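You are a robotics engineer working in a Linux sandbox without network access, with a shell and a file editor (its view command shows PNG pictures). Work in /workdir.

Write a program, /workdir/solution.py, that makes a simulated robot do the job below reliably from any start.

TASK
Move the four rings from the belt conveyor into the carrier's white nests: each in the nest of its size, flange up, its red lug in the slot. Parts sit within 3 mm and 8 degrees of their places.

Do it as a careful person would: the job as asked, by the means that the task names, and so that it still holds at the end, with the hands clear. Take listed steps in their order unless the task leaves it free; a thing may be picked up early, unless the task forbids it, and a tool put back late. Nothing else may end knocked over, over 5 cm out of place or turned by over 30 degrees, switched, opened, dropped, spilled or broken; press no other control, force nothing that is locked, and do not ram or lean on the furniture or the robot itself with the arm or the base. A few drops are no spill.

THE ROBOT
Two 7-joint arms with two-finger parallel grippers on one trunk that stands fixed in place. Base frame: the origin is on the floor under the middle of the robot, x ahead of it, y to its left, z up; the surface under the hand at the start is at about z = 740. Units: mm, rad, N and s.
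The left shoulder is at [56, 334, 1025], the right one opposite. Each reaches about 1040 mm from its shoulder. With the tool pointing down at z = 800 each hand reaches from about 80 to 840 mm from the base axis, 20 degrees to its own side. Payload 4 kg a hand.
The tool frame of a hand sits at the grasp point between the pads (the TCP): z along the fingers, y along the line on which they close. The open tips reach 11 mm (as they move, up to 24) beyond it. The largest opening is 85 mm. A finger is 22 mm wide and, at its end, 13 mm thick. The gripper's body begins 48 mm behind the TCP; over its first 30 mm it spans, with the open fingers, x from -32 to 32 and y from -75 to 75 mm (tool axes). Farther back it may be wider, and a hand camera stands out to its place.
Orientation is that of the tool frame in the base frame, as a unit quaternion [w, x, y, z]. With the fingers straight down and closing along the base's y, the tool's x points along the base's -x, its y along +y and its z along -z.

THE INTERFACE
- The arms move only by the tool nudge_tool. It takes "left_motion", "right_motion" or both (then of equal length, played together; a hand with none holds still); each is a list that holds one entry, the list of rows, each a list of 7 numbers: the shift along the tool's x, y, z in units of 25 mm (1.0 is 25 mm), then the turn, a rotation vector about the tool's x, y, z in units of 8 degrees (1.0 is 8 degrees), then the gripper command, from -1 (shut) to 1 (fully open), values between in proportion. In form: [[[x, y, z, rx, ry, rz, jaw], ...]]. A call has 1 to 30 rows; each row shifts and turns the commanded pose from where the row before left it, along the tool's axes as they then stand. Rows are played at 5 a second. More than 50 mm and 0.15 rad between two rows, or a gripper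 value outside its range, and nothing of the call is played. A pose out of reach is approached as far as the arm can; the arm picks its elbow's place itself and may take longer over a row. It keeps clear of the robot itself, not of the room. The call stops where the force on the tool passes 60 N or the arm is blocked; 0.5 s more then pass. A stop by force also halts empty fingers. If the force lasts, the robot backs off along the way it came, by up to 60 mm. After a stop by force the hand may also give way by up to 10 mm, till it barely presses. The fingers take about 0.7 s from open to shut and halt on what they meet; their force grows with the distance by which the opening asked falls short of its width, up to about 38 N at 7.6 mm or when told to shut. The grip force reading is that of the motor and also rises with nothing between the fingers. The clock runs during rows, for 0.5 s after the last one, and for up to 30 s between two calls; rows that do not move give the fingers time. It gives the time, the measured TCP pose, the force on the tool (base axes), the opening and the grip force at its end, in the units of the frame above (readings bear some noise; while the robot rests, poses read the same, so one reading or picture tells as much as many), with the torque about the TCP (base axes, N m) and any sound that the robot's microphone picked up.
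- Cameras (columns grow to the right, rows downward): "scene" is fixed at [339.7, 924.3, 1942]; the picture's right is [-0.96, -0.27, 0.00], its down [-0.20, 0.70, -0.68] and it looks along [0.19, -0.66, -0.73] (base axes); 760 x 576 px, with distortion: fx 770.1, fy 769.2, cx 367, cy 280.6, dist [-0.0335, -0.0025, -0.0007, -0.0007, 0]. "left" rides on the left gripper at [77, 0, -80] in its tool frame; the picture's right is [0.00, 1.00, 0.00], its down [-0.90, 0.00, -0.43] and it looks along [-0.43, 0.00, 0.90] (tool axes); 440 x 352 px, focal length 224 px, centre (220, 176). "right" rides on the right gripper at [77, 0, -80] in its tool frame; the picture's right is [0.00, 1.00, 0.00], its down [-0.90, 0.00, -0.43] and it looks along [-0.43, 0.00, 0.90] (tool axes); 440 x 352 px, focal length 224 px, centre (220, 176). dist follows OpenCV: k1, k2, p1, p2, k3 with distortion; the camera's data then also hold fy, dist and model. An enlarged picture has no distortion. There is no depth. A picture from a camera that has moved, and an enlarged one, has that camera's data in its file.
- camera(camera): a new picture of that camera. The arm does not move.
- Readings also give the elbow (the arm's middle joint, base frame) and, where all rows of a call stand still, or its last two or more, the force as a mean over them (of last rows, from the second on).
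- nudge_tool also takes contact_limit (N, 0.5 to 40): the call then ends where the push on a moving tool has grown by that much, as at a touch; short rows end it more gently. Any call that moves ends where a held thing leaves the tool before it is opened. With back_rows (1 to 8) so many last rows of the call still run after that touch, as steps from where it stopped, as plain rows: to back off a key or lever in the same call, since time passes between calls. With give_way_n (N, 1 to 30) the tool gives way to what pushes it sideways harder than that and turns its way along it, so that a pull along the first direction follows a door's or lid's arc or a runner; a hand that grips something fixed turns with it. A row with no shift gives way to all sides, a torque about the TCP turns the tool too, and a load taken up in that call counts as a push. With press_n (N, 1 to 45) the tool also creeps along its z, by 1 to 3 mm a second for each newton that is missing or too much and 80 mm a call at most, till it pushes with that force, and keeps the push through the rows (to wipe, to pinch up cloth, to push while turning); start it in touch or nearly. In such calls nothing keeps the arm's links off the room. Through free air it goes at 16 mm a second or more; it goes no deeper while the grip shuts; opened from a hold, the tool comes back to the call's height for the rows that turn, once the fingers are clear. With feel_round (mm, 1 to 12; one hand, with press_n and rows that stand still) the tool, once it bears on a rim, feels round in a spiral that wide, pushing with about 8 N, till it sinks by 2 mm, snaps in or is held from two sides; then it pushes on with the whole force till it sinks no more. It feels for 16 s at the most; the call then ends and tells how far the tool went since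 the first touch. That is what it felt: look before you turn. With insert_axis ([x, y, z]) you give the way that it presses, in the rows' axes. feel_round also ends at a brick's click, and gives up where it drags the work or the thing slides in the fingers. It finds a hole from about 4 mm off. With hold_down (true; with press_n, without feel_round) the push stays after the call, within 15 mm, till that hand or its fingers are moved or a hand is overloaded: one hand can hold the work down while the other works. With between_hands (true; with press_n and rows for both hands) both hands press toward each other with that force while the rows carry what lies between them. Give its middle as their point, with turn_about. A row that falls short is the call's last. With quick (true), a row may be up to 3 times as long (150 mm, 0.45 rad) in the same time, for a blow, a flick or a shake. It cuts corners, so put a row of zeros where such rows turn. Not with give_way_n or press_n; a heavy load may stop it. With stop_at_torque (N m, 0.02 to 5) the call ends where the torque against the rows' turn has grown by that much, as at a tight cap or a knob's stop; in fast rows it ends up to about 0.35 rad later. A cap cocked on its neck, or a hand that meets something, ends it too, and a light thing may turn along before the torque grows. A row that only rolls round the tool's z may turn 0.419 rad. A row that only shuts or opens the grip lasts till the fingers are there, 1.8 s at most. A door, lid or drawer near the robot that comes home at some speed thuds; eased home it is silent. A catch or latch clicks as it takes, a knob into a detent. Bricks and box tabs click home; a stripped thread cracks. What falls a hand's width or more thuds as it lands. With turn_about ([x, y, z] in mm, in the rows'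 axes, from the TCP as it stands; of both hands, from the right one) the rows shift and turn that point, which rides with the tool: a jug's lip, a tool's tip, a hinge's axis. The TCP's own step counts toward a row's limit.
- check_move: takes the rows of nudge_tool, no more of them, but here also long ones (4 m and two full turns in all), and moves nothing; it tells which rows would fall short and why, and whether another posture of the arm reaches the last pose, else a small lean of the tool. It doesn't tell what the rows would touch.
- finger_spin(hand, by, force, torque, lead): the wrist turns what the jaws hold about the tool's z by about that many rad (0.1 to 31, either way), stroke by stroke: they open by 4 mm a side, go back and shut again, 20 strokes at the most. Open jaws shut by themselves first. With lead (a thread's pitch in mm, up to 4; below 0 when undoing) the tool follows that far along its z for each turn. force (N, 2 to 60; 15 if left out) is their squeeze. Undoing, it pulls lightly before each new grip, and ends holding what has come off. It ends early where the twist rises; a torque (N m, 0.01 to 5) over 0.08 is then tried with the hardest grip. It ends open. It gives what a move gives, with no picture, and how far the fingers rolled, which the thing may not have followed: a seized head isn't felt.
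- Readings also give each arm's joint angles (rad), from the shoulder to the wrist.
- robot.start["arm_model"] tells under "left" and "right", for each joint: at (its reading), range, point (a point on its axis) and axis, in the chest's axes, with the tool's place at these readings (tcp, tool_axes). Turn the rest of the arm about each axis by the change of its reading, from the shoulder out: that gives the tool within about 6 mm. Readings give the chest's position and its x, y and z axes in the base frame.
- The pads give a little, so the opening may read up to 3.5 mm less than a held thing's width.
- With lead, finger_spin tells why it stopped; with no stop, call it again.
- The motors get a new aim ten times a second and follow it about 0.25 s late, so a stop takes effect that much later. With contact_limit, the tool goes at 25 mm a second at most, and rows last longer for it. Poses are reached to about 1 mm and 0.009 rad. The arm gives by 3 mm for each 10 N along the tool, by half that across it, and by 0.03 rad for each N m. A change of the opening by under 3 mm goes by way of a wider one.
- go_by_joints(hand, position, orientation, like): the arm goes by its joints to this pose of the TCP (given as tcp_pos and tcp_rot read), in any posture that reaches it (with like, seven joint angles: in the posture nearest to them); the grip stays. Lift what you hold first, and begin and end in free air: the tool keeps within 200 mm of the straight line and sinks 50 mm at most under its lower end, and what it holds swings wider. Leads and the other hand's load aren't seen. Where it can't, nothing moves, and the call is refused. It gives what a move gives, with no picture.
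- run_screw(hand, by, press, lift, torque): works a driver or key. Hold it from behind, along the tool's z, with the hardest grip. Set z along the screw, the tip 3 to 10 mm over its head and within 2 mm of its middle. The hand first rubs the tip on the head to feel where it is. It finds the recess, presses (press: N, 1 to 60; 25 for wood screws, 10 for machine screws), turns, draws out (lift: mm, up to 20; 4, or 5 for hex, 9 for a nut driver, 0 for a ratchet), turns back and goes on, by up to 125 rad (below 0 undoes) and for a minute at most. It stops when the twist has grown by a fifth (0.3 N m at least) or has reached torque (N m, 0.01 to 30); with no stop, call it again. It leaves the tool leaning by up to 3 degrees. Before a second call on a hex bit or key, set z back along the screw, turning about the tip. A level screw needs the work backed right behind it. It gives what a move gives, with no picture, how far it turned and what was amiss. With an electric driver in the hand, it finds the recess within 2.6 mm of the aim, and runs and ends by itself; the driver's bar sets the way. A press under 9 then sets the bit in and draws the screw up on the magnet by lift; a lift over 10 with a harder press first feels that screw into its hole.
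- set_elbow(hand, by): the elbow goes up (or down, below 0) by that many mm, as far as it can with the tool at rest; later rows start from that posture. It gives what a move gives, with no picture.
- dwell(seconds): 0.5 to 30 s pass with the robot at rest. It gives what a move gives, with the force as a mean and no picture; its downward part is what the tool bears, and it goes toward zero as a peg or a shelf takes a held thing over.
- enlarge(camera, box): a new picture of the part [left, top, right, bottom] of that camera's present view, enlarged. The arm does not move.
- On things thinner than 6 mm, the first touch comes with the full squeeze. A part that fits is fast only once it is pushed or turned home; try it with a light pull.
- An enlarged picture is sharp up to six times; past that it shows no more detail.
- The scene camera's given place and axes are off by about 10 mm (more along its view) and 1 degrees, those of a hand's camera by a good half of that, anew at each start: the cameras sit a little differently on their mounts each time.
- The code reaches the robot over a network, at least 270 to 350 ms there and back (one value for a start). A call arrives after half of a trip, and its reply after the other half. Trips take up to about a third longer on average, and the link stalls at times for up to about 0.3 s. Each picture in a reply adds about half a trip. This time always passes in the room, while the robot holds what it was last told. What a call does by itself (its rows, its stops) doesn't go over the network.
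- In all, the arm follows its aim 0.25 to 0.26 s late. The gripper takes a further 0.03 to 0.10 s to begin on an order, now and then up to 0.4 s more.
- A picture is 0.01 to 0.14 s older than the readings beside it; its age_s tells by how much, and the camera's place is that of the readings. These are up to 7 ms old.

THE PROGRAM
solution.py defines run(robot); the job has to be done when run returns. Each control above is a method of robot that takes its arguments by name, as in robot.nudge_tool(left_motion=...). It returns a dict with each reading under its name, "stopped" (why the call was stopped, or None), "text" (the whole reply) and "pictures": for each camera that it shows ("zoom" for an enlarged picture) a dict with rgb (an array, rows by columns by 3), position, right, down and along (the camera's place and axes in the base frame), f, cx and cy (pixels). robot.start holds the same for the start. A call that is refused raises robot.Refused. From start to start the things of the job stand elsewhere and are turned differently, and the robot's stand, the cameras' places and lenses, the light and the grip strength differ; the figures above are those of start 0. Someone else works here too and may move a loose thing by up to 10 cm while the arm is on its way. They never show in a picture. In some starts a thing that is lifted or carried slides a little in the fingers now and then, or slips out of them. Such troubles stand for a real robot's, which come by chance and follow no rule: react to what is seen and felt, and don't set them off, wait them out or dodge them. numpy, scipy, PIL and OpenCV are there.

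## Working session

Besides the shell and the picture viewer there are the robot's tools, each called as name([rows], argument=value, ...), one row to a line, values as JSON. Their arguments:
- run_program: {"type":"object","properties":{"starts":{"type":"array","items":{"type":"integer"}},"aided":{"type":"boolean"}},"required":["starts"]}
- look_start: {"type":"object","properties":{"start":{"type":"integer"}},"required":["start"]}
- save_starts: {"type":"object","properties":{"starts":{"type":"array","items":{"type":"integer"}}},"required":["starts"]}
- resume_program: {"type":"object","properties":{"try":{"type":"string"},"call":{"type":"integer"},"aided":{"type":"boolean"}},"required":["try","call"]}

Start 0 reads:
time: 0.0
left_tcp_pos: [310.6, 571.5, 1068.5]
left_tcp_rot: [0.0, 0.0, 1.0, 0.0]
left_contact_force: [0.6, -0.2, -0.1]
left_moment: [-0.01, 0.01, -0.02]
left_width: 85.2
left_gripper_force: 0.1
left_joint angles: [-0.724, 0.096, 0.052, 1.684, -0.005, 1.361, -2.363]
left_elbow: [84.9, 363.0, 1444.7]
right_tcp_pos: [433.1, -155.2, 1051.6]
right_tcp_rot: [0.0, 0.0, 1.0, 0.0]
right_contact_force: [-0.1, -0.5, 0.2]
right_moment: [-0.01, -0.05, 0.01]
right_width: 85.2
right_gripper_force: 0.0
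right_joint angles: [-0.112, 0.344, -0.764, 1.525, 0.241, 1.368, 2.47]
right_elbow: [194.8, -352.0, 1423.9]
chest position: [-0.1, 0.8, 1025.0]
chest axes: [[1.0, 0.0, 0.0], [0.0, 1.0, 0.0], [0.0, 0.0, 1.0]]
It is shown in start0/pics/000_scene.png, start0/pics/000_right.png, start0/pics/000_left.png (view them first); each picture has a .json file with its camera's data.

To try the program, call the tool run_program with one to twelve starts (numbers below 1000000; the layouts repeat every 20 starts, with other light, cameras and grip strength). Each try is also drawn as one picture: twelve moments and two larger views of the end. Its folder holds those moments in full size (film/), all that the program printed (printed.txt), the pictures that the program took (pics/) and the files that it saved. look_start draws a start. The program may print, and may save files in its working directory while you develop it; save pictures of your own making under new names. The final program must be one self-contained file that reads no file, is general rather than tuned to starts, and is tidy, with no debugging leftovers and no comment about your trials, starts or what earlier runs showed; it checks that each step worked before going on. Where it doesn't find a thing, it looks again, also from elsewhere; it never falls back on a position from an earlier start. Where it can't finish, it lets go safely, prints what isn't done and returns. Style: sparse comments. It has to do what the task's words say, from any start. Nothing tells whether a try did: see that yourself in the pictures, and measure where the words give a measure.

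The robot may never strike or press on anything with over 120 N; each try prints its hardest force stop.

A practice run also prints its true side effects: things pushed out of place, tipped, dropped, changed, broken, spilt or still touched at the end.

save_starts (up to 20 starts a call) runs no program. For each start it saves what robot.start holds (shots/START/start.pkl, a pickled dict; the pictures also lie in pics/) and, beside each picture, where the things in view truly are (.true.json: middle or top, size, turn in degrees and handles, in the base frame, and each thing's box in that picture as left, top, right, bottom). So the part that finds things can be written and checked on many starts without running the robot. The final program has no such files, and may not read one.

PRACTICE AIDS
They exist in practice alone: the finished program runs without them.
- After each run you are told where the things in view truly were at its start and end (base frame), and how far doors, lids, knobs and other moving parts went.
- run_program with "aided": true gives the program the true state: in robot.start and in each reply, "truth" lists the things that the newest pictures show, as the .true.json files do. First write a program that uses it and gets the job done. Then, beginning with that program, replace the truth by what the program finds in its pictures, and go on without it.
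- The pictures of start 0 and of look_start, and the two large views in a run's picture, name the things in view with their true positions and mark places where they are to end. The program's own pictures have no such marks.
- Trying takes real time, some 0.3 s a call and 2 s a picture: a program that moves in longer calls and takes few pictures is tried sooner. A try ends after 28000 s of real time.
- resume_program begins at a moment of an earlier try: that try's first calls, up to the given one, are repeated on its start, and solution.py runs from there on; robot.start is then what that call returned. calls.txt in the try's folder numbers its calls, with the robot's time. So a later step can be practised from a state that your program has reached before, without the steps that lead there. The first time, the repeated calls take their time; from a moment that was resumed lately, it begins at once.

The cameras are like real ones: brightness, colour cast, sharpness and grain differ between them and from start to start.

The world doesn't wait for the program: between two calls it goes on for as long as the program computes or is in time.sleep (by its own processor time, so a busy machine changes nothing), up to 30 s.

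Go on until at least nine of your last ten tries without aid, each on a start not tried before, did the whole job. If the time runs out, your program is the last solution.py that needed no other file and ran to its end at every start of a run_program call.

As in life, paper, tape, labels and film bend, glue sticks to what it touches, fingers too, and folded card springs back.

```bash
cd /workdir; ls -laR . | head -50; cat start0/pics/*.json; nproc; python3 -c "import cv2, scipy, numpy; print(cv2.__version__, scipy.__version__, numpy.__version__)"
```

```text
.:
total 16
drwxr-xr-x  4 agent agent 4096 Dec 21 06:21 .
drwxr-xr-x 22 root  root  4096 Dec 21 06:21 ..
drwxr-xr-x  2 agent agent 4096 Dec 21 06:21 pics
drwxr-xr-x  3 agent agent 4096 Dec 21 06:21 start0

./pics:
total 8
drwxr-xr-x 2 agent agent 4096 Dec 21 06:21 .
drwxr-xr-x 4 agent agent 4096 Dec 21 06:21 ..

./start0:
total 12
drwxr-xr-x 3 agent agent 4096 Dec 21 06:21 .
drwxr-xr-x 4 agent agent 4096 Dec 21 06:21 ..
drwxr-xr-x 2 agent agent 4096 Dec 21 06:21 pics

./start0/pics:
total 1008
drwxr-xr-x 2 agent agent   4096 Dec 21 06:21 .
drwxr-xr-x 3 agent agent   4096 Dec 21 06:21 ..
-rw-r--r-- 1 agent agent    190 Jan  1  1970 000_left.json
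-rw-r--r-- 1 agent agent 194339 Jan  1  1970 000_left.png
-rw-r--r-- 1 agent agent    192 Jan  1  1970 000_right.json
-rw-r--r-- 1 agent agent 212464 Jan  1  1970 000_right.png
-rw-r--r-- 1 agent agent    277 Jan  1  1970 000_scene.json
-rw-r--r-- 1 agent agent 598973 Jan  1  1970 000_scene.png
{"position": [233.4, 572.3, 1148.9], "right": [0.0012, 1.0, 0.001], "down": [0.902, -0.0015, 0.4317], "along": [0.4317, 0.0004, -0.902], "f": 224.4, "cx": 220.0, "cy": 176.0, "age_s": 0.034}{"position": [355.8, -156.2, 1131.5], "right": [0.0006, 1.0, 0.0004], "down": [0.903, -0.0007, 0.4297], "along": [0.4297, 0.0002, -0.903], "f": 224.4, "cx": 220.0, "cy": 176.0, "age_s": 0.042}{"position": [339.7, 924.3, 1942.0], "right": [-0.9625, -0.2712, 0.0], "down": [-0.1977, 0.7017, -0.6845], "along": [0.1856, -0.6589, -0.729], "f": 770.1, "cx": 367.0, "cy": 280.6, "fy": 769.2, "dist": [-0.0335, -0.0025, -0.0007, -0.0007, 0], "model": "radial", "age_s": 0.052}2
4.12.0 1.16.1 2.3.5
```

View /workdir/start0/pics/000_scene.png

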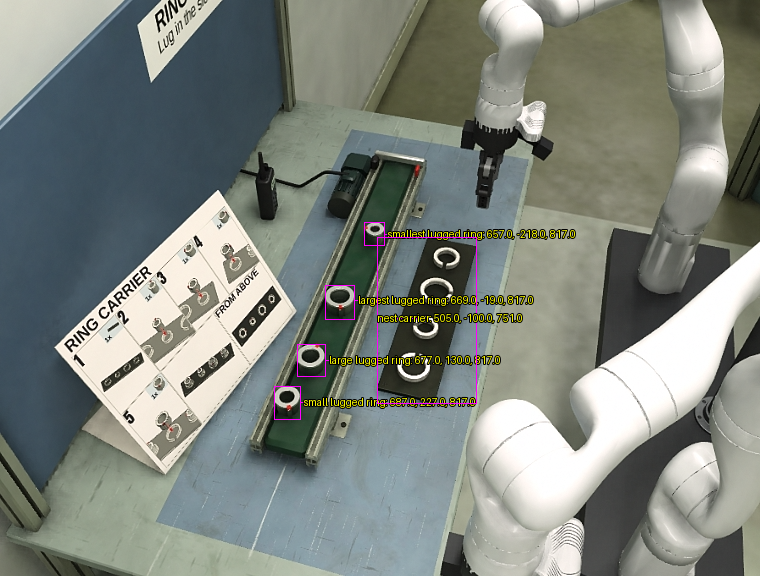

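View /workdir/start0/pics/000_right.png

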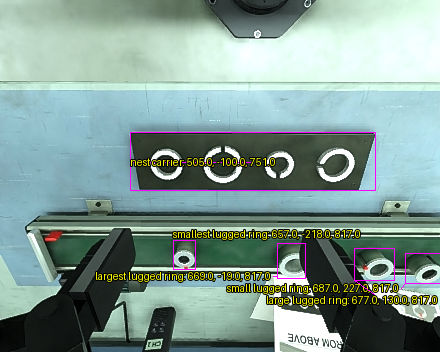

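View /workdir/start0/pics/000_left.png

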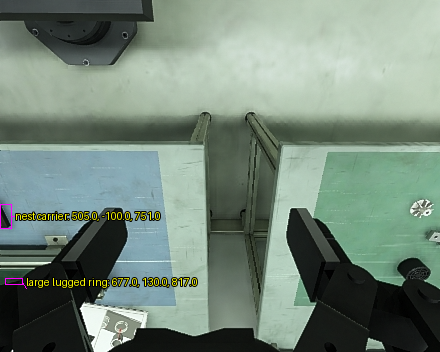

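save_starts(starts=[0,1,2,3,4,5,6,7,8,9,10,11,12,13,14,15,16,17,18,19])

```text
shots/0: start.pkl, pics/000_scene.true.json, pics/000_right.true.json, pics/000_left.true.json
shots/1: start.pkl, pics/000_scene.true.json, pics/000_right.true.json, pics/000_left.true.json
shots/2: start.pkl, pics/000_scene.true.json, pics/000_right.true.json, pics/000_left.true.json
shots/3: start.pkl, pics/000_scene.true.json, pics/000_right.true.json, pics/000_left.true.json
shots/4: start.pkl, pics/000_scene.true.json, pics/000_right.true.json, pics/000_left.true.json
shots/5: start.pkl, pics/000_scene.true.json, pics/000_right.true.json, pics/000_left.true.json
shots/6: start.pkl, pics/000_scene.true.json, pics/000_right.true.json, pics/000_left.true.json
shots/7: start.pkl, pics/000_scene.true.json, pics/000_right.true.json, pics/000_left.true.json
shots/8: start.pkl, pics/000_scene.true.json, pics/000_right.true.json, pics/000_left.true.json
shots/9: start.pkl, pics/000_scene.true.json, pics/000_right.true.json, pics/000_left.true.json
shots/10: start.pkl, pics/000_scene.true.json, pics/000_right.true.json, pics/000_left.true.json
shots/11: start.pkl, pics/000_scene.true.json, pics/000_right.true.json, pics/000_left.true.json
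shots/12: start.pkl, pics/000_scene.true.json, pics/000_right.true.json, pics/000_left.true.json
shots/13: start.pkl, pics/000_scene.true.json, pics/000_right.true.json, pics/000_left.true.json
shots/14: start.pkl, pics/000_scene.true.json, pics/000_right.true.json, pics/000_left.true.json
shots/15: start.pkl, pics/000_scene.true.json, pics/000_right.true.json, pics/000_left.true.json
shots/16: start.pkl, pics/000_scene.true.json, pics/000_right.true.json, pics/000_left.true.json
shots/17: start.pkl, pics/000_scene.true.json, pics/000_right.true.json, pics/000_left.true.json
shots/18: start.pkl, pics/000_scene.true.json, pics/000_right.true.json, pics/000_left.true.json
shots/19: start.pkl, pics/000_scene.true.json, pics/000_right.true.json, pics/000_left.true.json
```

```bash
cd /workdir; ls shots/0 shots/0/pics; cat shots/0/pics/000_scene.true.json; echo; python3 -c "
import pickle
d=pickle.load(open('shots/0/start.pkl','rb'))
for k,v in d.items():
    if k=='pictures':
        for c,p in v.items(): print(c,{a:(b if a!='rgb' else b.shape) for a,b in p.items()})
    else: print(k,':',v)
"
```

```text
shots/0:
pics
start.pkl

shots/0/pics:
000_left.json
000_left.png
000_left.true.json
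000_right.json
000_right.png
000_right.true.json
000_scene.json
000_scene.png
000_scene.true.json
{"time_s": 0.0, "things": [{"name": "smallest lugged ring", "centre": [657.0, -218.0, 817.0], "size": [41.0, 38.0, 34.0], "yaw": 7.0, "tilt": 0, "foot_top_z": [800.0, 834.0], "box": [364, 222, 384, 245]}, {"name": "small lugged ring", "centre": [687.0, 227.0, 817.0], "size": [47.0, 44.0, 34.0], "yaw": 119.0, "tilt": 0, "foot_top_z": [800.0, 834.0], "box": [274, 386, 300, 419]}, {"name": "large lugged ring", "centre": [677.0, 130.0, 817.0], "size": [53.0, 50.0, 34.0], "yaw": -101.0, "tilt": 0, "foot_top_z": [800.0, 834.0], "box": [297, 344, 325, 376]}, {"name": "largest lugged ring", "centre": [669.0, -19.0, 817.0], "size": [59.0, 56.0, 34.0], "yaw": 110.0, "tilt": 0, "foot_top_z": [800.0, 834.0], "box": [325, 285, 354, 319]}, {"name": "nest carrier", "centre": [505.0, -100.0, 751.0], "size": [420.0, 110.0, 23.0], "yaw": -90.0, "tilt": 0, "foot_top_z": [740.0, 763.0], "box": [377, 237, 476, 403]}]}
stopped : None
text : time: 0.0
left_tcp_pos: [310.6, 571.5, 1068.5]
left_tcp_rot: [0.0, 0.0, 1.0, 0.0]
left_contact_force: [0.6, -0.2, -0.1]
left_moment: [-0.01, 0.01, -0.02]
left_width: 85.2
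left_gripper_force: 0.1
left_joint angles: [-0.724, 0.096, 0.052, 1.684, -0.005, 1.361, -2.363]
left_elbow: [84.9, 363.0, 1444.7]
right_tcp_pos: [433.1, -155.2, 1051.6]
right_tcp_rot: [0.0, 0.0, 1.0, 0.0]
right_contact_force: [-0.1, -0.5, 0.2]
right_moment: [-0.01, -0.05, 0.01]
right_width: 85.2
right_gripper_force: 0.0
right_joint angles: [-0.112, 0.344, -0.764, 1.525, 0.241, 1.368, 2.47]
right_elbow: [194.8, -352.0, 1423.9]
chest position: [-0.1, 0.8, 1025.0]
chest axes: [[1.0, 0.0, 0.0], [0.0, 1.0, 0.0], [0.0, 0.0, 1.0]]
time : 0.0
left_tcp_pos : [310.6, 571.5, 1068.5]
left_tcp_rot : [0.0, 0.0, 1.0, 0.0]
left_contact_force : [0.6, -0.2, -0.1]
left_moment : [-0.01, 0.01, -0.02]
left_width : 85.2
left_gripper_force : 0.1
left_joint angles : [-0.724, 0.096, 0.052, 1.684, -0.005, 1.361, -2.363]
left_elbow : [84.9, 363.0, 1444.7]
right_tcp_pos : [433.1, -155.2, 1051.6]
right_tcp_rot : [0.0, 0.0, 1.0, 0.0]
right_contact_force : [-0.1, -0.5, 0.2]
right_moment : [-0.01, -0.05, 0.01]
right_width : 85.2
right_gripper_force : 0.0
right_joint angles : [-0.112, 0.344, -0.764, 1.525, 0.241, 1.368, 2.47]
right_elbow : [194.8, -352.0, 1423.9]
chest position : [-0.1, 0.8, 1025.0]
chest axes : [[1.0, 0.0, 0.0], [0.0, 1.0, 0.0], [0.0, 0.0, 1.0]]
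scene {'position': array([ 339.7,  924.3, 1942. ]), 'right': array([-0.9625, -0.2712,  0.    ]), 'down': array([-0.1977,  0.7017, -0.6845]), 'along': array([ 0.1856, -0.6589, -0.729 ]), 'f': 770.1, 'cx': 367.0, 'cy': 280.6, 'fy': 769.2, 'dist': array([-0.0335, -0.0025, -0.0007, -0.0007,  0.    ]), 'model': 'radial', 'age_s': 0.052, 'rgb': (576, 760, 3)}
right {'position': array([ 355.8, -156.2, 1131.5]), 'right': array([6.e-04, 1.e+00, 4.e-04]), 'down': array([ 9.030e-01, -7.000e-04,  4.297e-01]), 'along': array([ 4.297e-01,  2.000e-04, -9.030e-01]), 'f': 224.4, 'cx': 220.0, 'cy': 176.0, 'age_s': 0.042, 'rgb': (352, 440, 3)}
left {'position': array([ 233.4,  572.3, 1148.9]), 'right': array([0.0012, 1.    , 0.001 ]), 'down': array([ 0.902 , -0.0015,  0.4317]), 'along': array([ 4.317e-01,  4.000e-04, -9.020e-01]), 'f': 224.4, 'cx': 220.0, 'cy': 176.0, 'age_s': 0.034, 'rgb': (352, 440, 3)}
```

```bash
cd /workdir; python3 -c "
import json,pickle
from PIL import Image
for s in range(20):
    t=json.load(open(f'shots/{s}/pics/000_scene.true.json'))
    d=pickle.load(open(f'shots/{s}/start.pkl','rb'))
    print(s, d['left_tcp_pos'], d['right_tcp_pos'], d['pictures']['scene']['position'], d.get('chest position'))
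    for x in (t if isinstance(t,list) else t['things']): print('   ',x)
for g in range(5):
    im=Image.new('RGB',(1520,1152))
    for i in range(4):
        im.paste(Image.open(f'shots/{g*4+i}/pics/000_scene.png'),((i%2)*760,(i//2)*576))
    im.save(f'/tmp/m{g}.png')
"
```

```text
0 [310.6, 571.5, 1068.5] [433.1, -155.2, 1051.6] [ 339.7  924.3 1942. ] [-0.1, 0.8, 1025.0]
    {'name': 'smallest lugged ring', 'centre': [657.0, -218.0, 817.0], 'size': [41.0, 38.0, 34.0], 'yaw': 7.0, 'tilt': 0, 'foot_top_z': [800.0, 834.0], 'box': [364, 222, 384, 245]}
    {'name': 'small lugged ring', 'centre': [687.0, 227.0, 817.0], 'size': [47.0, 44.0, 34.0], 'yaw': 119.0, 'tilt': 0, 'foot_top_z': [800.0, 834.0], 'box': [274, 386, 300, 419]}
    {'name': 'large lugged ring', 'centre': [677.0, 130.0, 817.0], 'size': [53.0, 50.0, 34.0], 'yaw': -101.0, 'tilt': 0, 'foot_top_z': [800.0, 834.0], 'box': [297, 344, 325, 376]}
    {'name': 'largest lugged ring', 'centre': [669.0, -19.0, 817.0], 'size': [59.0, 56.0, 34.0], 'yaw': 110.0, 'tilt': 0, 'foot_top_z': [800.0, 834.0], 'box': [325, 285, 354, 319]}
    {'name': 'nest carrier', 'centre': [505.0, -100.0, 751.0], 'size': [420.0, 110.0, 23.0], 'yaw': -90.0, 'tilt': 0, 'foot_top_z': [740.0, 763.0], 'box': [377, 237, 476, 403]}
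1 [451.2, 436.3, 1057.8] [534.9, -96.9, 1013.7] [ -63.6 -369.1 1831.1] [-0.4, -0.6, 1025.7]
    {'name': 'smallest lugged ring', 'centre': [558.0, 91.0, 817.0], 'size': [41.0, 38.0, 34.0], 'yaw': -27.0, 'tilt': 0, 'foot_top_z': [800.0, 834.0], 'box': [438, 346, 463, 374]}
    {'name': 'small lugged ring', 'centre': [556.0, 428.0, 817.0], 'size': [47.0, 44.0, 34.0], 'yaw': 41.0, 'tilt': 0, 'foot_top_z': [800.0, 834.0], 'box': [304, 242, 328, 270]}
    {'name': 'large lugged ring', 'centre': [559.0, -39.0, 817.0], 'size': [53.0, 50.0, 34.0], 'yaw': -70.0, 'tilt': 0, 'foot_top_z': [800.0, 834.0], 'box': [495, 389, 529, 425]}
    {'name': 'largest lugged ring', 'centre': [570.0, 191.0, 817.0], 'size': [59.0, 56.0, 34.0], 'yaw': -91.0, 'tilt': 0, 'foot_top_z': [800.0, 834.0], 'box': [396, 304, 428, 340]}
    {'name': 'nest carrier', 'centre': [405.0, 100.0, 751.0], 'size': [420.0, 110.0, 23.0], 'yaw': -90.0, 'tilt': 0, 'foot_top_z': [740.0, 763.0], 'box': [274, 342, 499, 545]}
    {'name': 'two-way radio', 'centre': [830.0, -100.0, 832.0], 'size': [58.0, 34.0, 185.0], 'yaw': -80.0, 'tilt': 0, 'foot_top_z': [740.0, 925.0], 'box': [634, 292, 663, 337]}
    {'name': 'leaflet', 'centre': [764.0, 230.0, 873.0], 'size': [420.0, 193.0, 265.0], 'yaw': -95.0, 'tilt': 0, 'foot_top_z': [740.0, 1005.0], 'box': [361, 112, 558, 373]}
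2 [449.5, 93.3, 1055.2] [455.0, -396.4, 1090.4] [ 319.6 -150.4 1761.6] [0.2, 0.2, 1025.5]
    {'name': 'smallest lugged ring', 'centre': [630.0, -444.0, 817.0], 'size': [41.0, 38.0, 34.0], 'yaw': 95.0, 'tilt': 0, 'foot_top_z': [800.0, 834.0], 'box': [559, 199, 592, 226]}
    {'name': 'small lugged ring', 'centre': [606.0, 223.0, 817.0], 'size': [47.0, 44.0, 34.0], 'yaw': -151.0, 'tilt': 0, 'foot_top_z': [800.0, 834.0], 'box': [130, 169, 161, 189]}
    {'name': 'large lugged ring', 'centre': [632.0, -363.0, 817.0], 'size': [53.0, 50.0, 34.0], 'yaw': 135.0, 'tilt': 0, 'foot_top_z': [800.0, 834.0], 'box': [507, 188, 543, 223]}
    {'name': 'largest lugged ring', 'centre': [619.0, -166.0, 817.0], 'size': [59.0, 56.0, 34.0], 'yaw': 27.0, 'tilt': 0, 'foot_top_z': [800.0, 834.0], 'box': [378, 181, 415, 222]}
    {'name': 'nest carrier', 'centre': [455.0, -100.0, 751.0], 'size': [420.0, 110.0, 23.0], 'yaw': -90.0, 'tilt': 0, 'foot_top_z': [740.0, 763.0], 'box': [209, 264, 476, 357]}
3 [442.8, 120.0, 1086.7] [414.5, -199.7, 1076.9] [  47.3 1333.9 1821.1] [0.3, -0.2, 1024.6]
    {'name': 'smallest lugged ring', 'centre': [641.0, -349.0, 817.0], 'size': [41.0, 38.0, 34.0], 'yaw': -155.0, 'tilt': 0, 'foot_top_z': [800.0, 834.0], 'box': [410, 227, 426, 245]}
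    {'name': 'small lugged ring', 'centre': [635.0, 217.0, 817.0], 'size': [47.0, 44.0, 34.0], 'yaw': 154.0, 'tilt': 0, 'foot_top_z': [800.0, 834.0], 'box': [315, 348, 336, 373]}
    {'name': 'large lugged ring', 'centre': [617.0, -160.0, 817.0], 'size': [53.0, 50.0, 34.0], 'yaw': 84.0, 'tilt': 0, 'foot_top_z': [800.0, 834.0], 'box': [391, 262, 411, 284]}
    {'name': 'largest lugged ring', 'centre': [617.0, 48.0, 817.0], 'size': [59.0, 56.0, 34.0], 'yaw': 108.0, 'tilt': 0, 'foot_top_z': [800.0, 834.0], 'box': [354, 305, 379, 332]}
    {'name': 'nest carrier', 'centre': [455.0, -50.0, 751.0], 'size': [420.0, 110.0, 23.0], 'yaw': -90.0, 'tilt': 0, 'foot_top_z': [740.0, 763.0], 'box': [392, 285, 496, 400]}
4 [481.2, 254.0, 992.6] [421.2, -187.5, 1082.9] [ 154.6   20.2 1690.7] [-0.4, -0.1, 1024.8]
    {'name': 'smallest lugged ring', 'centre': [604.0, -167.0, 817.0], 'size': [41.0, 38.0, 34.0], 'yaw': 145.0, 'tilt': 0, 'foot_top_z': [800.0, 834.0], 'box': [543, 249, 574, 282]}
    {'name': 'small lugged ring', 'centre': [624.0, 288.0, 817.0], 'size': [47.0, 44.0, 34.0], 'yaw': 52.0, 'tilt': 0, 'foot_top_z': [800.0, 834.0], 'box': [229, 187, 254, 204]}
    {'name': 'large lugged ring', 'centre': [620.0, 103.0, 817.0], 'size': [53.0, 50.0, 34.0], 'yaw': -150.0, 'tilt': 0, 'foot_top_z': [800.0, 834.0], 'box': [347, 205, 384, 248]}
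    {'name': 'largest lugged ring', 'centre': [613.0, 2.0, 817.0], 'size': [59.0, 56.0, 34.0], 'yaw': 93.0, 'tilt': 0, 'foot_top_z': [800.0, 834.0], 'box': [415, 220, 459, 264]}
    {'name': 'nest carrier', 'centre': [455.0, 0.0, 751.0], 'size': [420.0, 110.0, 23.0], 'yaw': -90.0, 'tilt': 0, 'foot_top_z': [740.0, 763.0], 'box': [264, 303, 571, 429]}
    {'name': 'leaflet', 'centre': [831.0, 125.0, 873.0], 'size': [420.0, 193.0, 265.0], 'yaw': -100.0, 'tilt': 0, 'foot_top_z': [740.0, 1005.0], 'box': [234, -23, 546, 215]}
5 [450.6, 92.6, 1071.1] [481.6, -252.4, 1001.3] [ 370.6  720.8 1334.3] [-0.2, 0.8, 1024.4]
    {'name': 'smallest lugged ring', 'centre': [596.0, -224.0, 817.0], 'size': [41.0, 38.0, 34.0], 'yaw': -125.0, 'tilt': 0, 'foot_top_z': [800.0, 834.0], 'box': [342, 270, 366, 300]}
    {'name': 'small lugged ring', 'centre': [600.0, 125.0, 817.0], 'size': [47.0, 44.0, 34.0], 'yaw': -87.0, 'tilt': 0, 'foot_top_z': [800.0, 834.0], 'box': [261, 406, 301, 454]}
    {'name': 'large lugged ring', 'centre': [637.0, -122.0, 817.0], 'size': [53.0, 50.0, 34.0], 'yaw': 86.0, 'tilt': 0, 'foot_top_z': [800.0, 834.0], 'box': [293, 297, 328, 333]}
    {'name': 'largest lugged ring', 'centre': [609.0, -27.0, 817.0], 'size': [59.0, 56.0, 34.0], 'yaw': 129.0, 'tilt': 0, 'foot_top_z': [800.0, 834.0], 'box': [289, 332, 332, 377]}
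    {'name': 'nest carrier', 'centre': [455.0, -50.0, 751.0], 'size': [420.0, 110.0, 23.0], 'yaw': -90.0, 'tilt': 0, 'foot_top_z': [740.0, 763.0], 'box': [354, 316, 481, 529]}
    {'name': 'two-way radio', 'centre': [880.0, -250.0, 832.0], 'size': [58.0, 34.0, 185.0], 'yaw': -80.0, 'tilt': 0, 'foot_top_z': [740.0, 925.0], 'box': [176, 204, 203, 255]}
6 [506.4, 195.7, 998.7] [479.4, -254.9, 1044.9] [ 237.  -850.2 1084.3] [0.5, 0.1, 1024.8]
    {'name': 'smallest lugged ring', 'centre': [598.0, -184.0, 817.0], 'size': [41.0, 38.0, 34.0], 'yaw': 78.0, 'tilt': 0, 'foot_top_z': [800.0, 834.0], 'box': [486, 385, 524, 429]}
    {'name': 'small lugged ring', 'centre': [610.0, 260.0, 817.0], 'size': [47.0, 44.0, 34.0], 'yaw': 23.0, 'tilt': 0, 'foot_top_z': [800.0, 834.0], 'box': [361, 296, 390, 323]}
    {'name': 'large lugged ring', 'centre': [614.0, -295.0, 817.0], 'size': [53.0, 50.0, 34.0], 'yaw': 135.0, 'tilt': 0, 'foot_top_z': [800.0, 834.0], 'box': [548, 420, 612, 467]}
    {'name': 'largest lugged ring', 'centre': [625.0, 33.0, 817.0], 'size': [59.0, 56.0, 34.0], 'yaw': -57.0, 'tilt': 0, 'foot_top_z': [800.0, 834.0], 'box': [420, 329, 464, 366]}
    {'name': 'nest carrier', 'centre': [455.0, 50.0, 751.0], 'size': [420.0, 110.0, 23.0], 'yaw': -90.0, 'tilt': 0, 'foot_top_z': [740.0, 763.0], 'box': [242, 354, 413, 491]}
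    {'name': 'leaflet', 'centre': [904.0, 240.0, 873.0], 'size': [420.0, 193.0, 265.0], 'yaw': -90.0, 'tilt': 0, 'foot_top_z': [740.0, 1005.0], 'box': [443, 176, 678, 391]}
7 [518.2, 273.2, 1036.6] [522.6, -149.2, 1008.4] [ 212.3 -653.3 1242.1] [0.5, -0.9, 1023.6]
    {'name': 'smallest lugged ring', 'centre': [603.0, -66.0, 817.0], 'size': [41.0, 38.0, 34.0], 'yaw': 141.0, 'tilt': 0, 'foot_top_z': [800.0, 834.0], 'box': [471, 364, 512, 407]}
    {'name': 'small lugged ring', 'centre': [628.0, 278.0, 817.0], 'size': [47.0, 44.0, 34.0], 'yaw': -100.0, 'tilt': 0, 'foot_top_z': [800.0, 834.0], 'box': [368, 255, 398, 287]}
    {'name': 'large lugged ring', 'centre': [635.0, -194.0, 817.0], 'size': [53.0, 50.0, 34.0], 'yaw': -132.0, 'tilt': 0, 'foot_top_z': [800.0, 834.0], 'box': [566, 413, 622, 474]}
    {'name': 'largest lugged ring', 'centre': [614.0, 167.0, 817.0], 'size': [59.0, 56.0, 34.0], 'yaw': -94.0, 'tilt': 0, 'foot_top_z': [800.0, 834.0], 'box': [387, 282, 428, 321]}
    {'name': 'nest carrier', 'centre': [455.0, -50.0, 751.0], 'size': [420.0, 110.0, 23.0], 'yaw': -90.0, 'tilt': 0, 'foot_top_z': [740.0, 763.0], 'box': [258, 362, 513, 584]}
    {'name': 'leaflet', 'centre': [854.0, 11.0, 873.0], 'size': [420.0, 193.0, 265.0], 'yaw': -88.0, 'tilt': 0, 'foot_top_z': [740.0, 1005.0], 'box': [472, 137, 766, 479]}
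    {'name': 'two-way radio', 'centre': [880.0, -250.0, 832.0], 'size': [58.0, 34.0, 185.0], 'yaw': -80.0, 'tilt': 0, 'foot_top_z': [740.0, 925.0]}
8 [433.5, 152.5, 1081.3] [438.4, -139.8, 1083.9] [ 527.3  668.8 1699.2] [0.6, 0.4, 1023.7]
    {'name': 'smallest lugged ring', 'centre': [702.0, -268.0, 817.0], 'size': [41.0, 38.0, 34.0], 'yaw': -178.0, 'tilt': 0, 'foot_top_z': [800.0, 834.0], 'box': [388, 156, 408, 179]}
    {'name': 'small lugged ring', 'centre': [709.0, 43.0, 817.0], 'size': [47.0, 44.0, 34.0], 'yaw': -25.0, 'tilt': 0, 'foot_top_z': [800.0, 834.0], 'box': [346, 264, 370, 293]}
    {'name': 'large lugged ring', 'centre': [724.0, -46.0, 817.0], 'size': [53.0, 50.0, 34.0], 'yaw': -25.0, 'tilt': 0, 'foot_top_z': [800.0, 834.0], 'box': [350, 228, 376, 257]}
    {'name': 'largest lugged ring', 'centre': [725.0, 283.0, 817.0], 'size': [59.0, 56.0, 34.0], 'yaw': -73.0, 'tilt': 0, 'foot_top_z': [800.0, 834.0], 'box': [293, 370, 328, 410]}
    {'name': 'nest carrier', 'centre': [555.0, 50.0, 751.0], 'size': [420.0, 110.0, 23.0], 'yaw': -90.0, 'tilt': 0, 'foot_top_z': [740.0, 763.0], 'box': [382, 233, 480, 428]}
9 [505.7, 202.2, 1033.5] [514.8, -175.4, 1025.5] [ 187.3 -724.3 1179.7] [0.6, 0.1, 1024.8]
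    {'name': 'smallest lugged ring', 'centre': [591.0, -174.0, 817.0], 'size': [41.0, 38.0, 34.0], 'yaw': -51.0, 'tilt': 0, 'foot_top_z': [800.0, 834.0], 'box': [514, 420, 560, 471]}
    {'name': 'small lugged ring', 'centre': [555.0, 294.0, 817.0], 'size': [47.0, 44.0, 34.0], 'yaw': -161.0, 'tilt': 0, 'foot_top_z': [800.0, 834.0], 'box': [318, 284, 348, 315]}
    {'name': 'large lugged ring', 'centre': [571.0, -57.0, 817.0], 'size': [53.0, 50.0, 34.0], 'yaw': -82.0, 'tilt': 0, 'foot_top_z': [800.0, 834.0], 'box': [434, 373, 481, 422]}
    {'name': 'largest lugged ring', 'centre': [574.0, 138.0, 817.0], 'size': [59.0, 56.0, 34.0], 'yaw': -50.0, 'tilt': 0, 'foot_top_z': [800.0, 834.0], 'box': [364, 314, 409, 354]}
    {'name': 'nest carrier', 'centre': [405.0, 0.0, 751.0], 'size': [420.0, 110.0, 23.0], 'yaw': -90.0, 'tilt': 0, 'foot_top_z': [740.0, 763.0], 'box': [205, 374, 425, 584]}
    {'name': 'two-way radio', 'centre': [830.0, -200.0, 832.0], 'size': [58.0, 34.0, 185.0], 'yaw': -80.0, 'tilt': 0, 'foot_top_z': [740.0, 925.0], 'box': [707, 308, 767, 493]}
    {'name': 'leaflet', 'centre': [852.0, 173.0, 873.0], 'size': [420.0, 193.0, 265.0], 'yaw': -90.0, 'tilt': 0, 'foot_top_z': [740.0, 1005.0], 'box': [430, 156, 709, 424]}
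10 [530.9, 333.1, 992.1] [442.1, -128.1, 1061.4] [ 480.4 -636.9 1427.6] [1.0, 0.6, 1023.7]
    {'name': 'smallest lugged ring', 'centre': [666.0, -196.0, 817.0], 'size': [41.0, 38.0, 34.0], 'yaw': 168.0, 'tilt': 0, 'foot_top_z': [800.0, 834.0], 'box': [496, 481, 542, 531]}
    {'name': 'small lugged ring', 'centre': [651.0, 175.0, 817.0], 'size': [47.0, 44.0, 34.0], 'yaw': -19.0, 'tilt': 0, 'foot_top_z': [800.0, 834.0], 'box': [423, 264, 458, 302]}
    {'name': 'large lugged ring', 'centre': [678.0, -36.0, 817.0], 'size': [53.0, 50.0, 34.0], 'yaw': 127.0, 'tilt': 0, 'foot_top_z': [800.0, 834.0], 'box': [474, 366, 518, 415]}
    {'name': 'largest lugged ring', 'centre': [681.0, 273.0, 817.0], 'size': [59.0, 56.0, 34.0], 'yaw': 54.0, 'tilt': 0, 'foot_top_z': [800.0, 834.0], 'box': [430, 225, 468, 263]}
    {'name': 'nest carrier', 'centre': [505.0, 0.0, 751.0], 'size': [420.0, 110.0, 23.0], 'yaw': -90.0, 'tilt': 0, 'foot_top_z': [740.0, 763.0], 'box': [297, 309, 412, 581]}
    {'name': 'leaflet', 'centre': [922.0, 212.0, 873.0], 'size': [420.0, 193.0, 265.0], 'yaw': -80.0, 'tilt': 0, 'foot_top_z': [740.0, 1005.0], 'box': [496, 76, 766, 410]}
11 [454.2, 70.1, 1074.2] [448.5, -307.5, 1089.8] [ 505.6 -799.3 1489.1] [-0.5, 0.1, 1024.9]
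    {'name': 'smallest lugged ring', 'centre': [721.0, -413.0, 817.0], 'size': [41.0, 38.0, 34.0], 'yaw': 7.0, 'tilt': 0, 'foot_top_z': [800.0, 834.0], 'box': [507, 479, 548, 525]}
    {'name': 'small lugged ring', 'centre': [729.0, 76.0, 817.0], 'size': [47.0, 44.0, 34.0], 'yaw': -150.0, 'tilt': 0, 'foot_top_z': [800.0, 834.0], 'box': [431, 212, 459, 244]}
    {'name': 'large lugged ring', 'centre': [722.0, -279.0, 817.0], 'size': [53.0, 50.0, 34.0], 'yaw': -73.0, 'tilt': 0, 'foot_top_z': [800.0, 834.0], 'box': [475, 379, 518, 430]}
    {'name': 'largest lugged ring', 'centre': [719.0, -55.0, 817.0], 'size': [59.0, 56.0, 34.0], 'yaw': -69.0, 'tilt': 0, 'foot_top_z': [800.0, 834.0], 'box': [435, 261, 475, 304]}
    {'name': 'nest carrier', 'centre': [555.0, -100.0, 751.0], 'size': [420.0, 110.0, 23.0], 'yaw': -90.0, 'tilt': 0, 'foot_top_z': [740.0, 763.0], 'box': [300, 253, 405, 479]}
12 [443.8, 117.1, 1066.9] [464.9, -281.0, 1039.9] [  -4.6 -459.4 1507.4] [0.6, -0.0, 1025.3]
    {'name': 'smallest lugged ring', 'centre': [639.0, -289.0, 817.0], 'size': [41.0, 38.0, 34.0], 'yaw': -154.0, 'tilt': 0, 'foot_top_z': [800.0, 834.0], 'box': [575, 400, 611, 446]}
    {'name': 'small lugged ring', 'centre': [601.0, 119.0, 817.0], 'size': [47.0, 44.0, 34.0], 'yaw': 25.0, 'tilt': 0, 'foot_top_z': [800.0, 834.0], 'box': [288, 283, 320, 322]}
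    {'name': 'large lugged ring', 'centre': [626.0, -195.0, 817.0], 'size': [53.0, 50.0, 34.0], 'yaw': -18.0, 'tilt': 0, 'foot_top_z': [800.0, 834.0], 'box': [493, 370, 536, 418]}
    {'name': 'largest lugged ring', 'centre': [633.0, -79.0, 818.0], 'size': [59.0, 56.0, 34.0], 'yaw': 25.0, 'tilt': 2, 'foot_top_z': [800.0, 836.0], 'box': [416, 325, 460, 374]}
    {'name': 'nest carrier', 'centre': [455.0, -100.0, 751.0], 'size': [420.0, 110.0, 23.0], 'yaw': -90.0, 'tilt': 0, 'foot_top_z': [740.0, 763.0], 'box': [209, 377, 530, 584]}
    {'name': 'leaflet', 'centre': [823.0, 103.0, 873.0], 'size': [420.0, 193.0, 265.0], 'yaw': -100.0, 'tilt': 0, 'foot_top_z': [740.0, 1005.0], 'box': [280, 71, 530, 353]}
13 [510.1, 187.3, 1017.0] [439.7, -137.0, 1055.3] [  93.9  688.6 1370. ] [1.0, 0.5, 1025.2]
    {'name': 'smallest lugged ring', 'centre': [559.0, -158.0, 817.0], 'size': [41.0, 38.0, 34.0], 'yaw': -175.0, 'tilt': 0, 'foot_top_z': [800.0, 834.0], 'box': [503, 203, 533, 236]}
    {'name': 'small lugged ring', 'centre': [564.0, 188.0, 817.0], 'size': [47.0, 44.0, 34.0], 'yaw': 133.0, 'tilt': 0, 'foot_top_z': [800.0, 834.0], 'box': [328, 310, 368, 359]}
    {'name': 'large lugged ring', 'centre': [552.0, -83.0, 817.0], 'size': [53.0, 50.0, 34.0], 'yaw': 138.0, 'tilt': 0, 'foot_top_z': [800.0, 834.0], 'box': [473, 222, 511, 264]}
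    {'name': 'largest lugged ring', 'centre': [569.0, 82.0, 817.0], 'size': [59.0, 56.0, 34.0], 'yaw': 110.0, 'tilt': 0, 'foot_top_z': [800.0, 834.0], 'box': [381, 267, 428, 316]}
    {'name': 'nest carrier', 'centre': [405.0, 0.0, 751.0], 'size': [420.0, 110.0, 23.0], 'yaw': -90.0, 'tilt': 0, 'foot_top_z': [740.0, 763.0], 'box': [406, 269, 659, 488]}
    {'name': 'leaflet', 'centre': [819.0, 138.0, 873.0], 'size': [420.0, 193.0, 265.0], 'yaw': -95.0, 'tilt': 0, 'foot_top_z': [740.0, 1005.0], 'box': [33, 57, 392, 390]}
14 [530.9, 115.8, 1024.4] [519.4, -276.9, 1032.2] [ 217.   687.9 1204.1] [0.9, 0.1, 1025.1]
    {'name': 'smallest lugged ring', 'centre': [631.0, -375.0, 817.0], 'size': [41.0, 38.0, 34.0], 'yaw': -28.0, 'tilt': 0, 'foot_top_z': [800.0, 834.0], 'box': [375, 254, 398, 280]}
    {'name': 'small lugged ring', 'centre': [611.0, 259.0, 817.0], 'size': [47.0, 44.0, 34.0], 'yaw': -104.0, 'tilt': 0, 'foot_top_z': [800.0, 834.0], 'box': [126, 447, 178, 503]}
    {'name': 'large lugged ring', 'centre': [636.0, -219.0, 817.0], 'size': [53.0, 50.0, 34.0], 'yaw': -173.0, 'tilt': 0, 'foot_top_z': [800.0, 834.0], 'box': [328, 281, 363, 313]}
    {'name': 'largest lugged ring', 'centre': [619.0, -54.0, 817.0], 'size': [59.0, 56.0, 34.0], 'yaw': -52.0, 'tilt': 0, 'foot_top_z': [800.0, 834.0], 'box': [283, 321, 326, 362]}
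    {'name': 'nest carrier', 'centre': [455.0, -50.0, 751.0], 'size': [420.0, 110.0, 23.0], 'yaw': -90.0, 'tilt': 0, 'foot_top_z': [740.0, 763.0], 'box': [304, 340, 503, 533]}
    {'name': 'leaflet', 'centre': [841.0, 87.0, 873.0], 'size': [420.0, 193.0, 265.0], 'yaw': -83.0, 'tilt': 0, 'foot_top_z': [740.0, 1005.0], 'box': [-33, 174, 242, 523]}
    {'name': 'two-way radio', 'centre': [880.0, -250.0, 832.0], 'size': [58.0, 34.0, 185.0], 'yaw': -80.0, 'tilt': 0, 'foot_top_z': [740.0, 925.0], 'box': [205, 210, 238, 319]}
15 [529.9, 120.8, 1014.5] [511.1, -301.7, 1023.3] [ 106.3 -782.2 1375.9] [0.4, -0.0, 1025.0]
    {'name': 'smallest lugged ring', 'centre': [551.0, -382.0, 817.0], 'size': [41.0, 38.0, 34.0], 'yaw': 160.0, 'tilt': 0, 'foot_top_z': [800.0, 834.0], 'box': [461, 452, 502, 499]}
    {'name': 'small lugged ring', 'centre': [570.0, 100.0, 817.0], 'size': [47.0, 44.0, 34.0], 'yaw': -168.0, 'tilt': 0, 'foot_top_z': [800.0, 834.0], 'box': [251, 267, 280, 300]}
    {'name': 'large lugged ring', 'centre': [555.0, -148.0, 817.0], 'size': [53.0, 50.0, 34.0], 'yaw': -150.0, 'tilt': 0, 'foot_top_z': [800.0, 834.0], 'box': [335, 345, 375, 390]}
    {'name': 'largest lugged ring', 'centre': [579.0, -33.0, 817.0], 'size': [59.0, 56.0, 34.0], 'yaw': 148.0, 'tilt': 0, 'foot_top_z': [800.0, 834.0], 'box': [297, 301, 341, 342]}
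    {'name': 'leaflet', 'centre': [782.0, 181.0, 873.0], 'size': [420.0, 193.0, 265.0], 'yaw': -93.0, 'tilt': 0, 'foot_top_z': [740.0, 1005.0], 'box': [251, 86, 471, 340]}
    {'name': 'nest carrier', 'centre': [405.0, -50.0, 751.0], 'size': [420.0, 110.0, 23.0], 'yaw': -90.0, 'tilt': 0, 'foot_top_z': [740.0, 763.0], 'box': [116, 328, 342, 541]}
    {'name': 'two-way radio', 'centre': [830.0, -250.0, 832.0], 'size': [58.0, 34.0, 185.0], 'yaw': -80.0, 'tilt': 0, 'foot_top_z': [740.0, 925.0], 'box': [537, 257, 591, 389]}
16 [445.1, 113.5, 1047.0] [459.5, -291.2, 1088.7] [ 465.7 -730.9 1387.4] [0.1, 0.2, 1024.4]
    {'name': 'smallest lugged ring', 'centre': [671.0, -266.0, 817.0], 'size': [41.0, 38.0, 34.0], 'yaw': 88.0, 'tilt': 0, 'foot_top_z': [800.0, 834.0], 'box': [512, 468, 555, 523]}
    {'name': 'small lugged ring', 'centre': [662.0, 136.0, 817.0], 'size': [47.0, 44.0, 34.0], 'yaw': 52.0, 'tilt': 0, 'foot_top_z': [800.0, 834.0], 'box': [431, 242, 464, 279]}
    {'name': 'large lugged ring', 'centre': [684.0, -85.0, 817.0], 'size': [53.0, 50.0, 34.0], 'yaw': 130.0, 'tilt': 0, 'foot_top_z': [800.0, 834.0], 'box': [479, 342, 526, 392]}
    {'name': 'largest lugged ring', 'centre': [666.0, 39.0, 817.0], 'size': [59.0, 56.0, 34.0], 'yaw': 109.0, 'tilt': 0, 'foot_top_z': [800.0, 834.0], 'box': [442, 279, 487, 326]}
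    {'name': 'nest carrier', 'centre': [505.0, -50.0, 751.0], 'size': [420.0, 110.0, 23.0], 'yaw': -90.0, 'tilt': 0, 'foot_top_z': [740.0, 763.0], 'box': [291, 292, 408, 556]}
17 [535.0, 325.2, 998.0] [452.8, -77.1, 1061.2] [  76.4 1078.8 1597.5] [-0.3, -0.2, 1025.2]
    {'name': 'smallest lugged ring', 'centre': [626.0, -115.0, 817.0], 'size': [41.0, 38.0, 34.0], 'yaw': 103.0, 'tilt': 0, 'foot_top_z': [800.0, 834.0], 'box': [437, 253, 458, 278]}
    {'name': 'small lugged ring', 'centre': [610.0, 339.0, 817.0], 'size': [47.0, 44.0, 34.0], 'yaw': -33.0, 'tilt': 0, 'foot_top_z': [800.0, 834.0], 'box': [307, 381, 336, 415]}
    {'name': 'large lugged ring', 'centre': [622.0, 8.0, 817.0], 'size': [53.0, 50.0, 34.0], 'yaw': 107.0, 'tilt': 0, 'foot_top_z': [800.0, 834.0], 'box': [405, 281, 432, 310]}
    {'name': 'largest lugged ring', 'centre': [629.0, 161.0, 817.0], 'size': [59.0, 56.0, 34.0], 'yaw': 119.0, 'tilt': 0, 'foot_top_z': [800.0, 834.0], 'box': [357, 318, 388, 353]}
    {'name': 'nest carrier', 'centre': [455.0, 0.0, 751.0], 'size': [420.0, 110.0, 23.0], 'yaw': -90.0, 'tilt': 0, 'foot_top_z': [740.0, 763.0], 'box': [418, 289, 568, 435]}
    {'name': 'leaflet', 'centre': [831.0, 264.0, 873.0], 'size': [420.0, 193.0, 265.0], 'yaw': -104.0, 'tilt': 0, 'foot_top_z': [740.0, 1005.0], 'box': [93, 184, 361, 449]}
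18 [511.2, 185.0, 997.3] [479.3, -327.0, 1012.0] [ 227.8  -59.9 1769.4] [0.9, 0.2, 1024.8]
    {'name': 'smallest lugged ring', 'centre': [577.0, -315.0, 817.0], 'size': [41.0, 38.0, 34.0], 'yaw': 83.0, 'tilt': 0, 'foot_top_z': [800.0, 834.0], 'box': [491, 161, 516, 190]}
    {'name': 'small lugged ring', 'centre': [569.0, 107.0, 817.0], 'size': [47.0, 44.0, 34.0], 'yaw': -85.0, 'tilt': 0, 'foot_top_z': [800.0, 834.0], 'box': [218, 202, 253, 235]}
    {'name': 'large lugged ring', 'centre': [571.0, -63.0, 817.0], 'size': [53.0, 50.0, 34.0], 'yaw': -48.0, 'tilt': 0, 'foot_top_z': [800.0, 834.0], 'box': [328, 184, 361, 220]}
    {'name': 'largest lugged ring', 'centre': [569.0, 31.0, 817.0], 'size': [59.0, 56.0, 34.0], 'yaw': 110.0, 'tilt': 0, 'foot_top_z': [800.0, 834.0], 'box': [265, 191, 303, 231]}
    {'name': 'leaflet', 'centre': [764.0, 65.0, 873.0], 'size': [420.0, 193.0, 265.0], 'yaw': -97.0, 'tilt': 0, 'foot_top_z': [740.0, 1005.0], 'box': [71, -8, 382, 178]}
    {'name': 'nest carrier', 'centre': [405.0, -50.0, 751.0], 'size': [420.0, 110.0, 23.0], 'yaw': -90.0, 'tilt': 0, 'foot_top_z': [740.0, 763.0], 'box': [218, 265, 492, 371]}
    {'name': 'two-way radio', 'centre': [830.0, -250.0, 832.0], 'size': [58.0, 34.0, 185.0], 'yaw': -80.0, 'tilt': 0, 'foot_top_z': [740.0, 925.0], 'box': [417, -2, 458, 75]}
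19 [491.1, 234.2, 988.5] [417.5, -194.5, 1089.5] [  10.3 1051.2 1537.8] [0.3, -0.7, 1023.9]
    {'name': 'smallest lugged ring', 'centre': [558.0, -234.0, 817.0], 'size': [41.0, 38.0, 34.0], 'yaw': 75.0, 'tilt': 0, 'foot_top_z': [800.0, 834.0], 'box': [461, 264, 481, 287]}
    {'name': 'small lugged ring', 'centre': [559.0, 322.0, 817.0], 'size': [47.0, 44.0, 34.0], 'yaw': 98.0, 'tilt': 0, 'foot_top_z': [800.0, 834.0], 'box': [297, 407, 326, 444]}
    {'name': 'large lugged ring', 'centre': [554.0, -90.0, 817.0], 'size': [53.0, 50.0, 34.0], 'yaw': 48.0, 'tilt': 0, 'foot_top_z': [800.0, 834.0], 'box': [426, 292, 454, 320]}
    {'name': 'largest lugged ring', 'centre': [570.0, 71.0, 817.0], 'size': [59.0, 56.0, 34.0], 'yaw': -1.0, 'tilt': 0, 'foot_top_z': [800.0, 834.0], 'box': [374, 328, 407, 361]}
    {'name': 'nest carrier', 'centre': [405.0, 50.0, 751.0], 'size': [420.0, 110.0, 23.0], 'yaw': -90.0, 'tilt': 0, 'foot_top_z': [740.0, 763.0], 'box': [390, 334, 552, 489]}
    {'name': 'leaflet', 'centre': [810.0, 256.0, 873.0], 'size': [420.0, 193.0, 265.0], 'yaw': -85.0, 'tilt': 0, 'foot_top_z': [740.0, 1005.0], 'box': [77, 204, 323, 484]}
```

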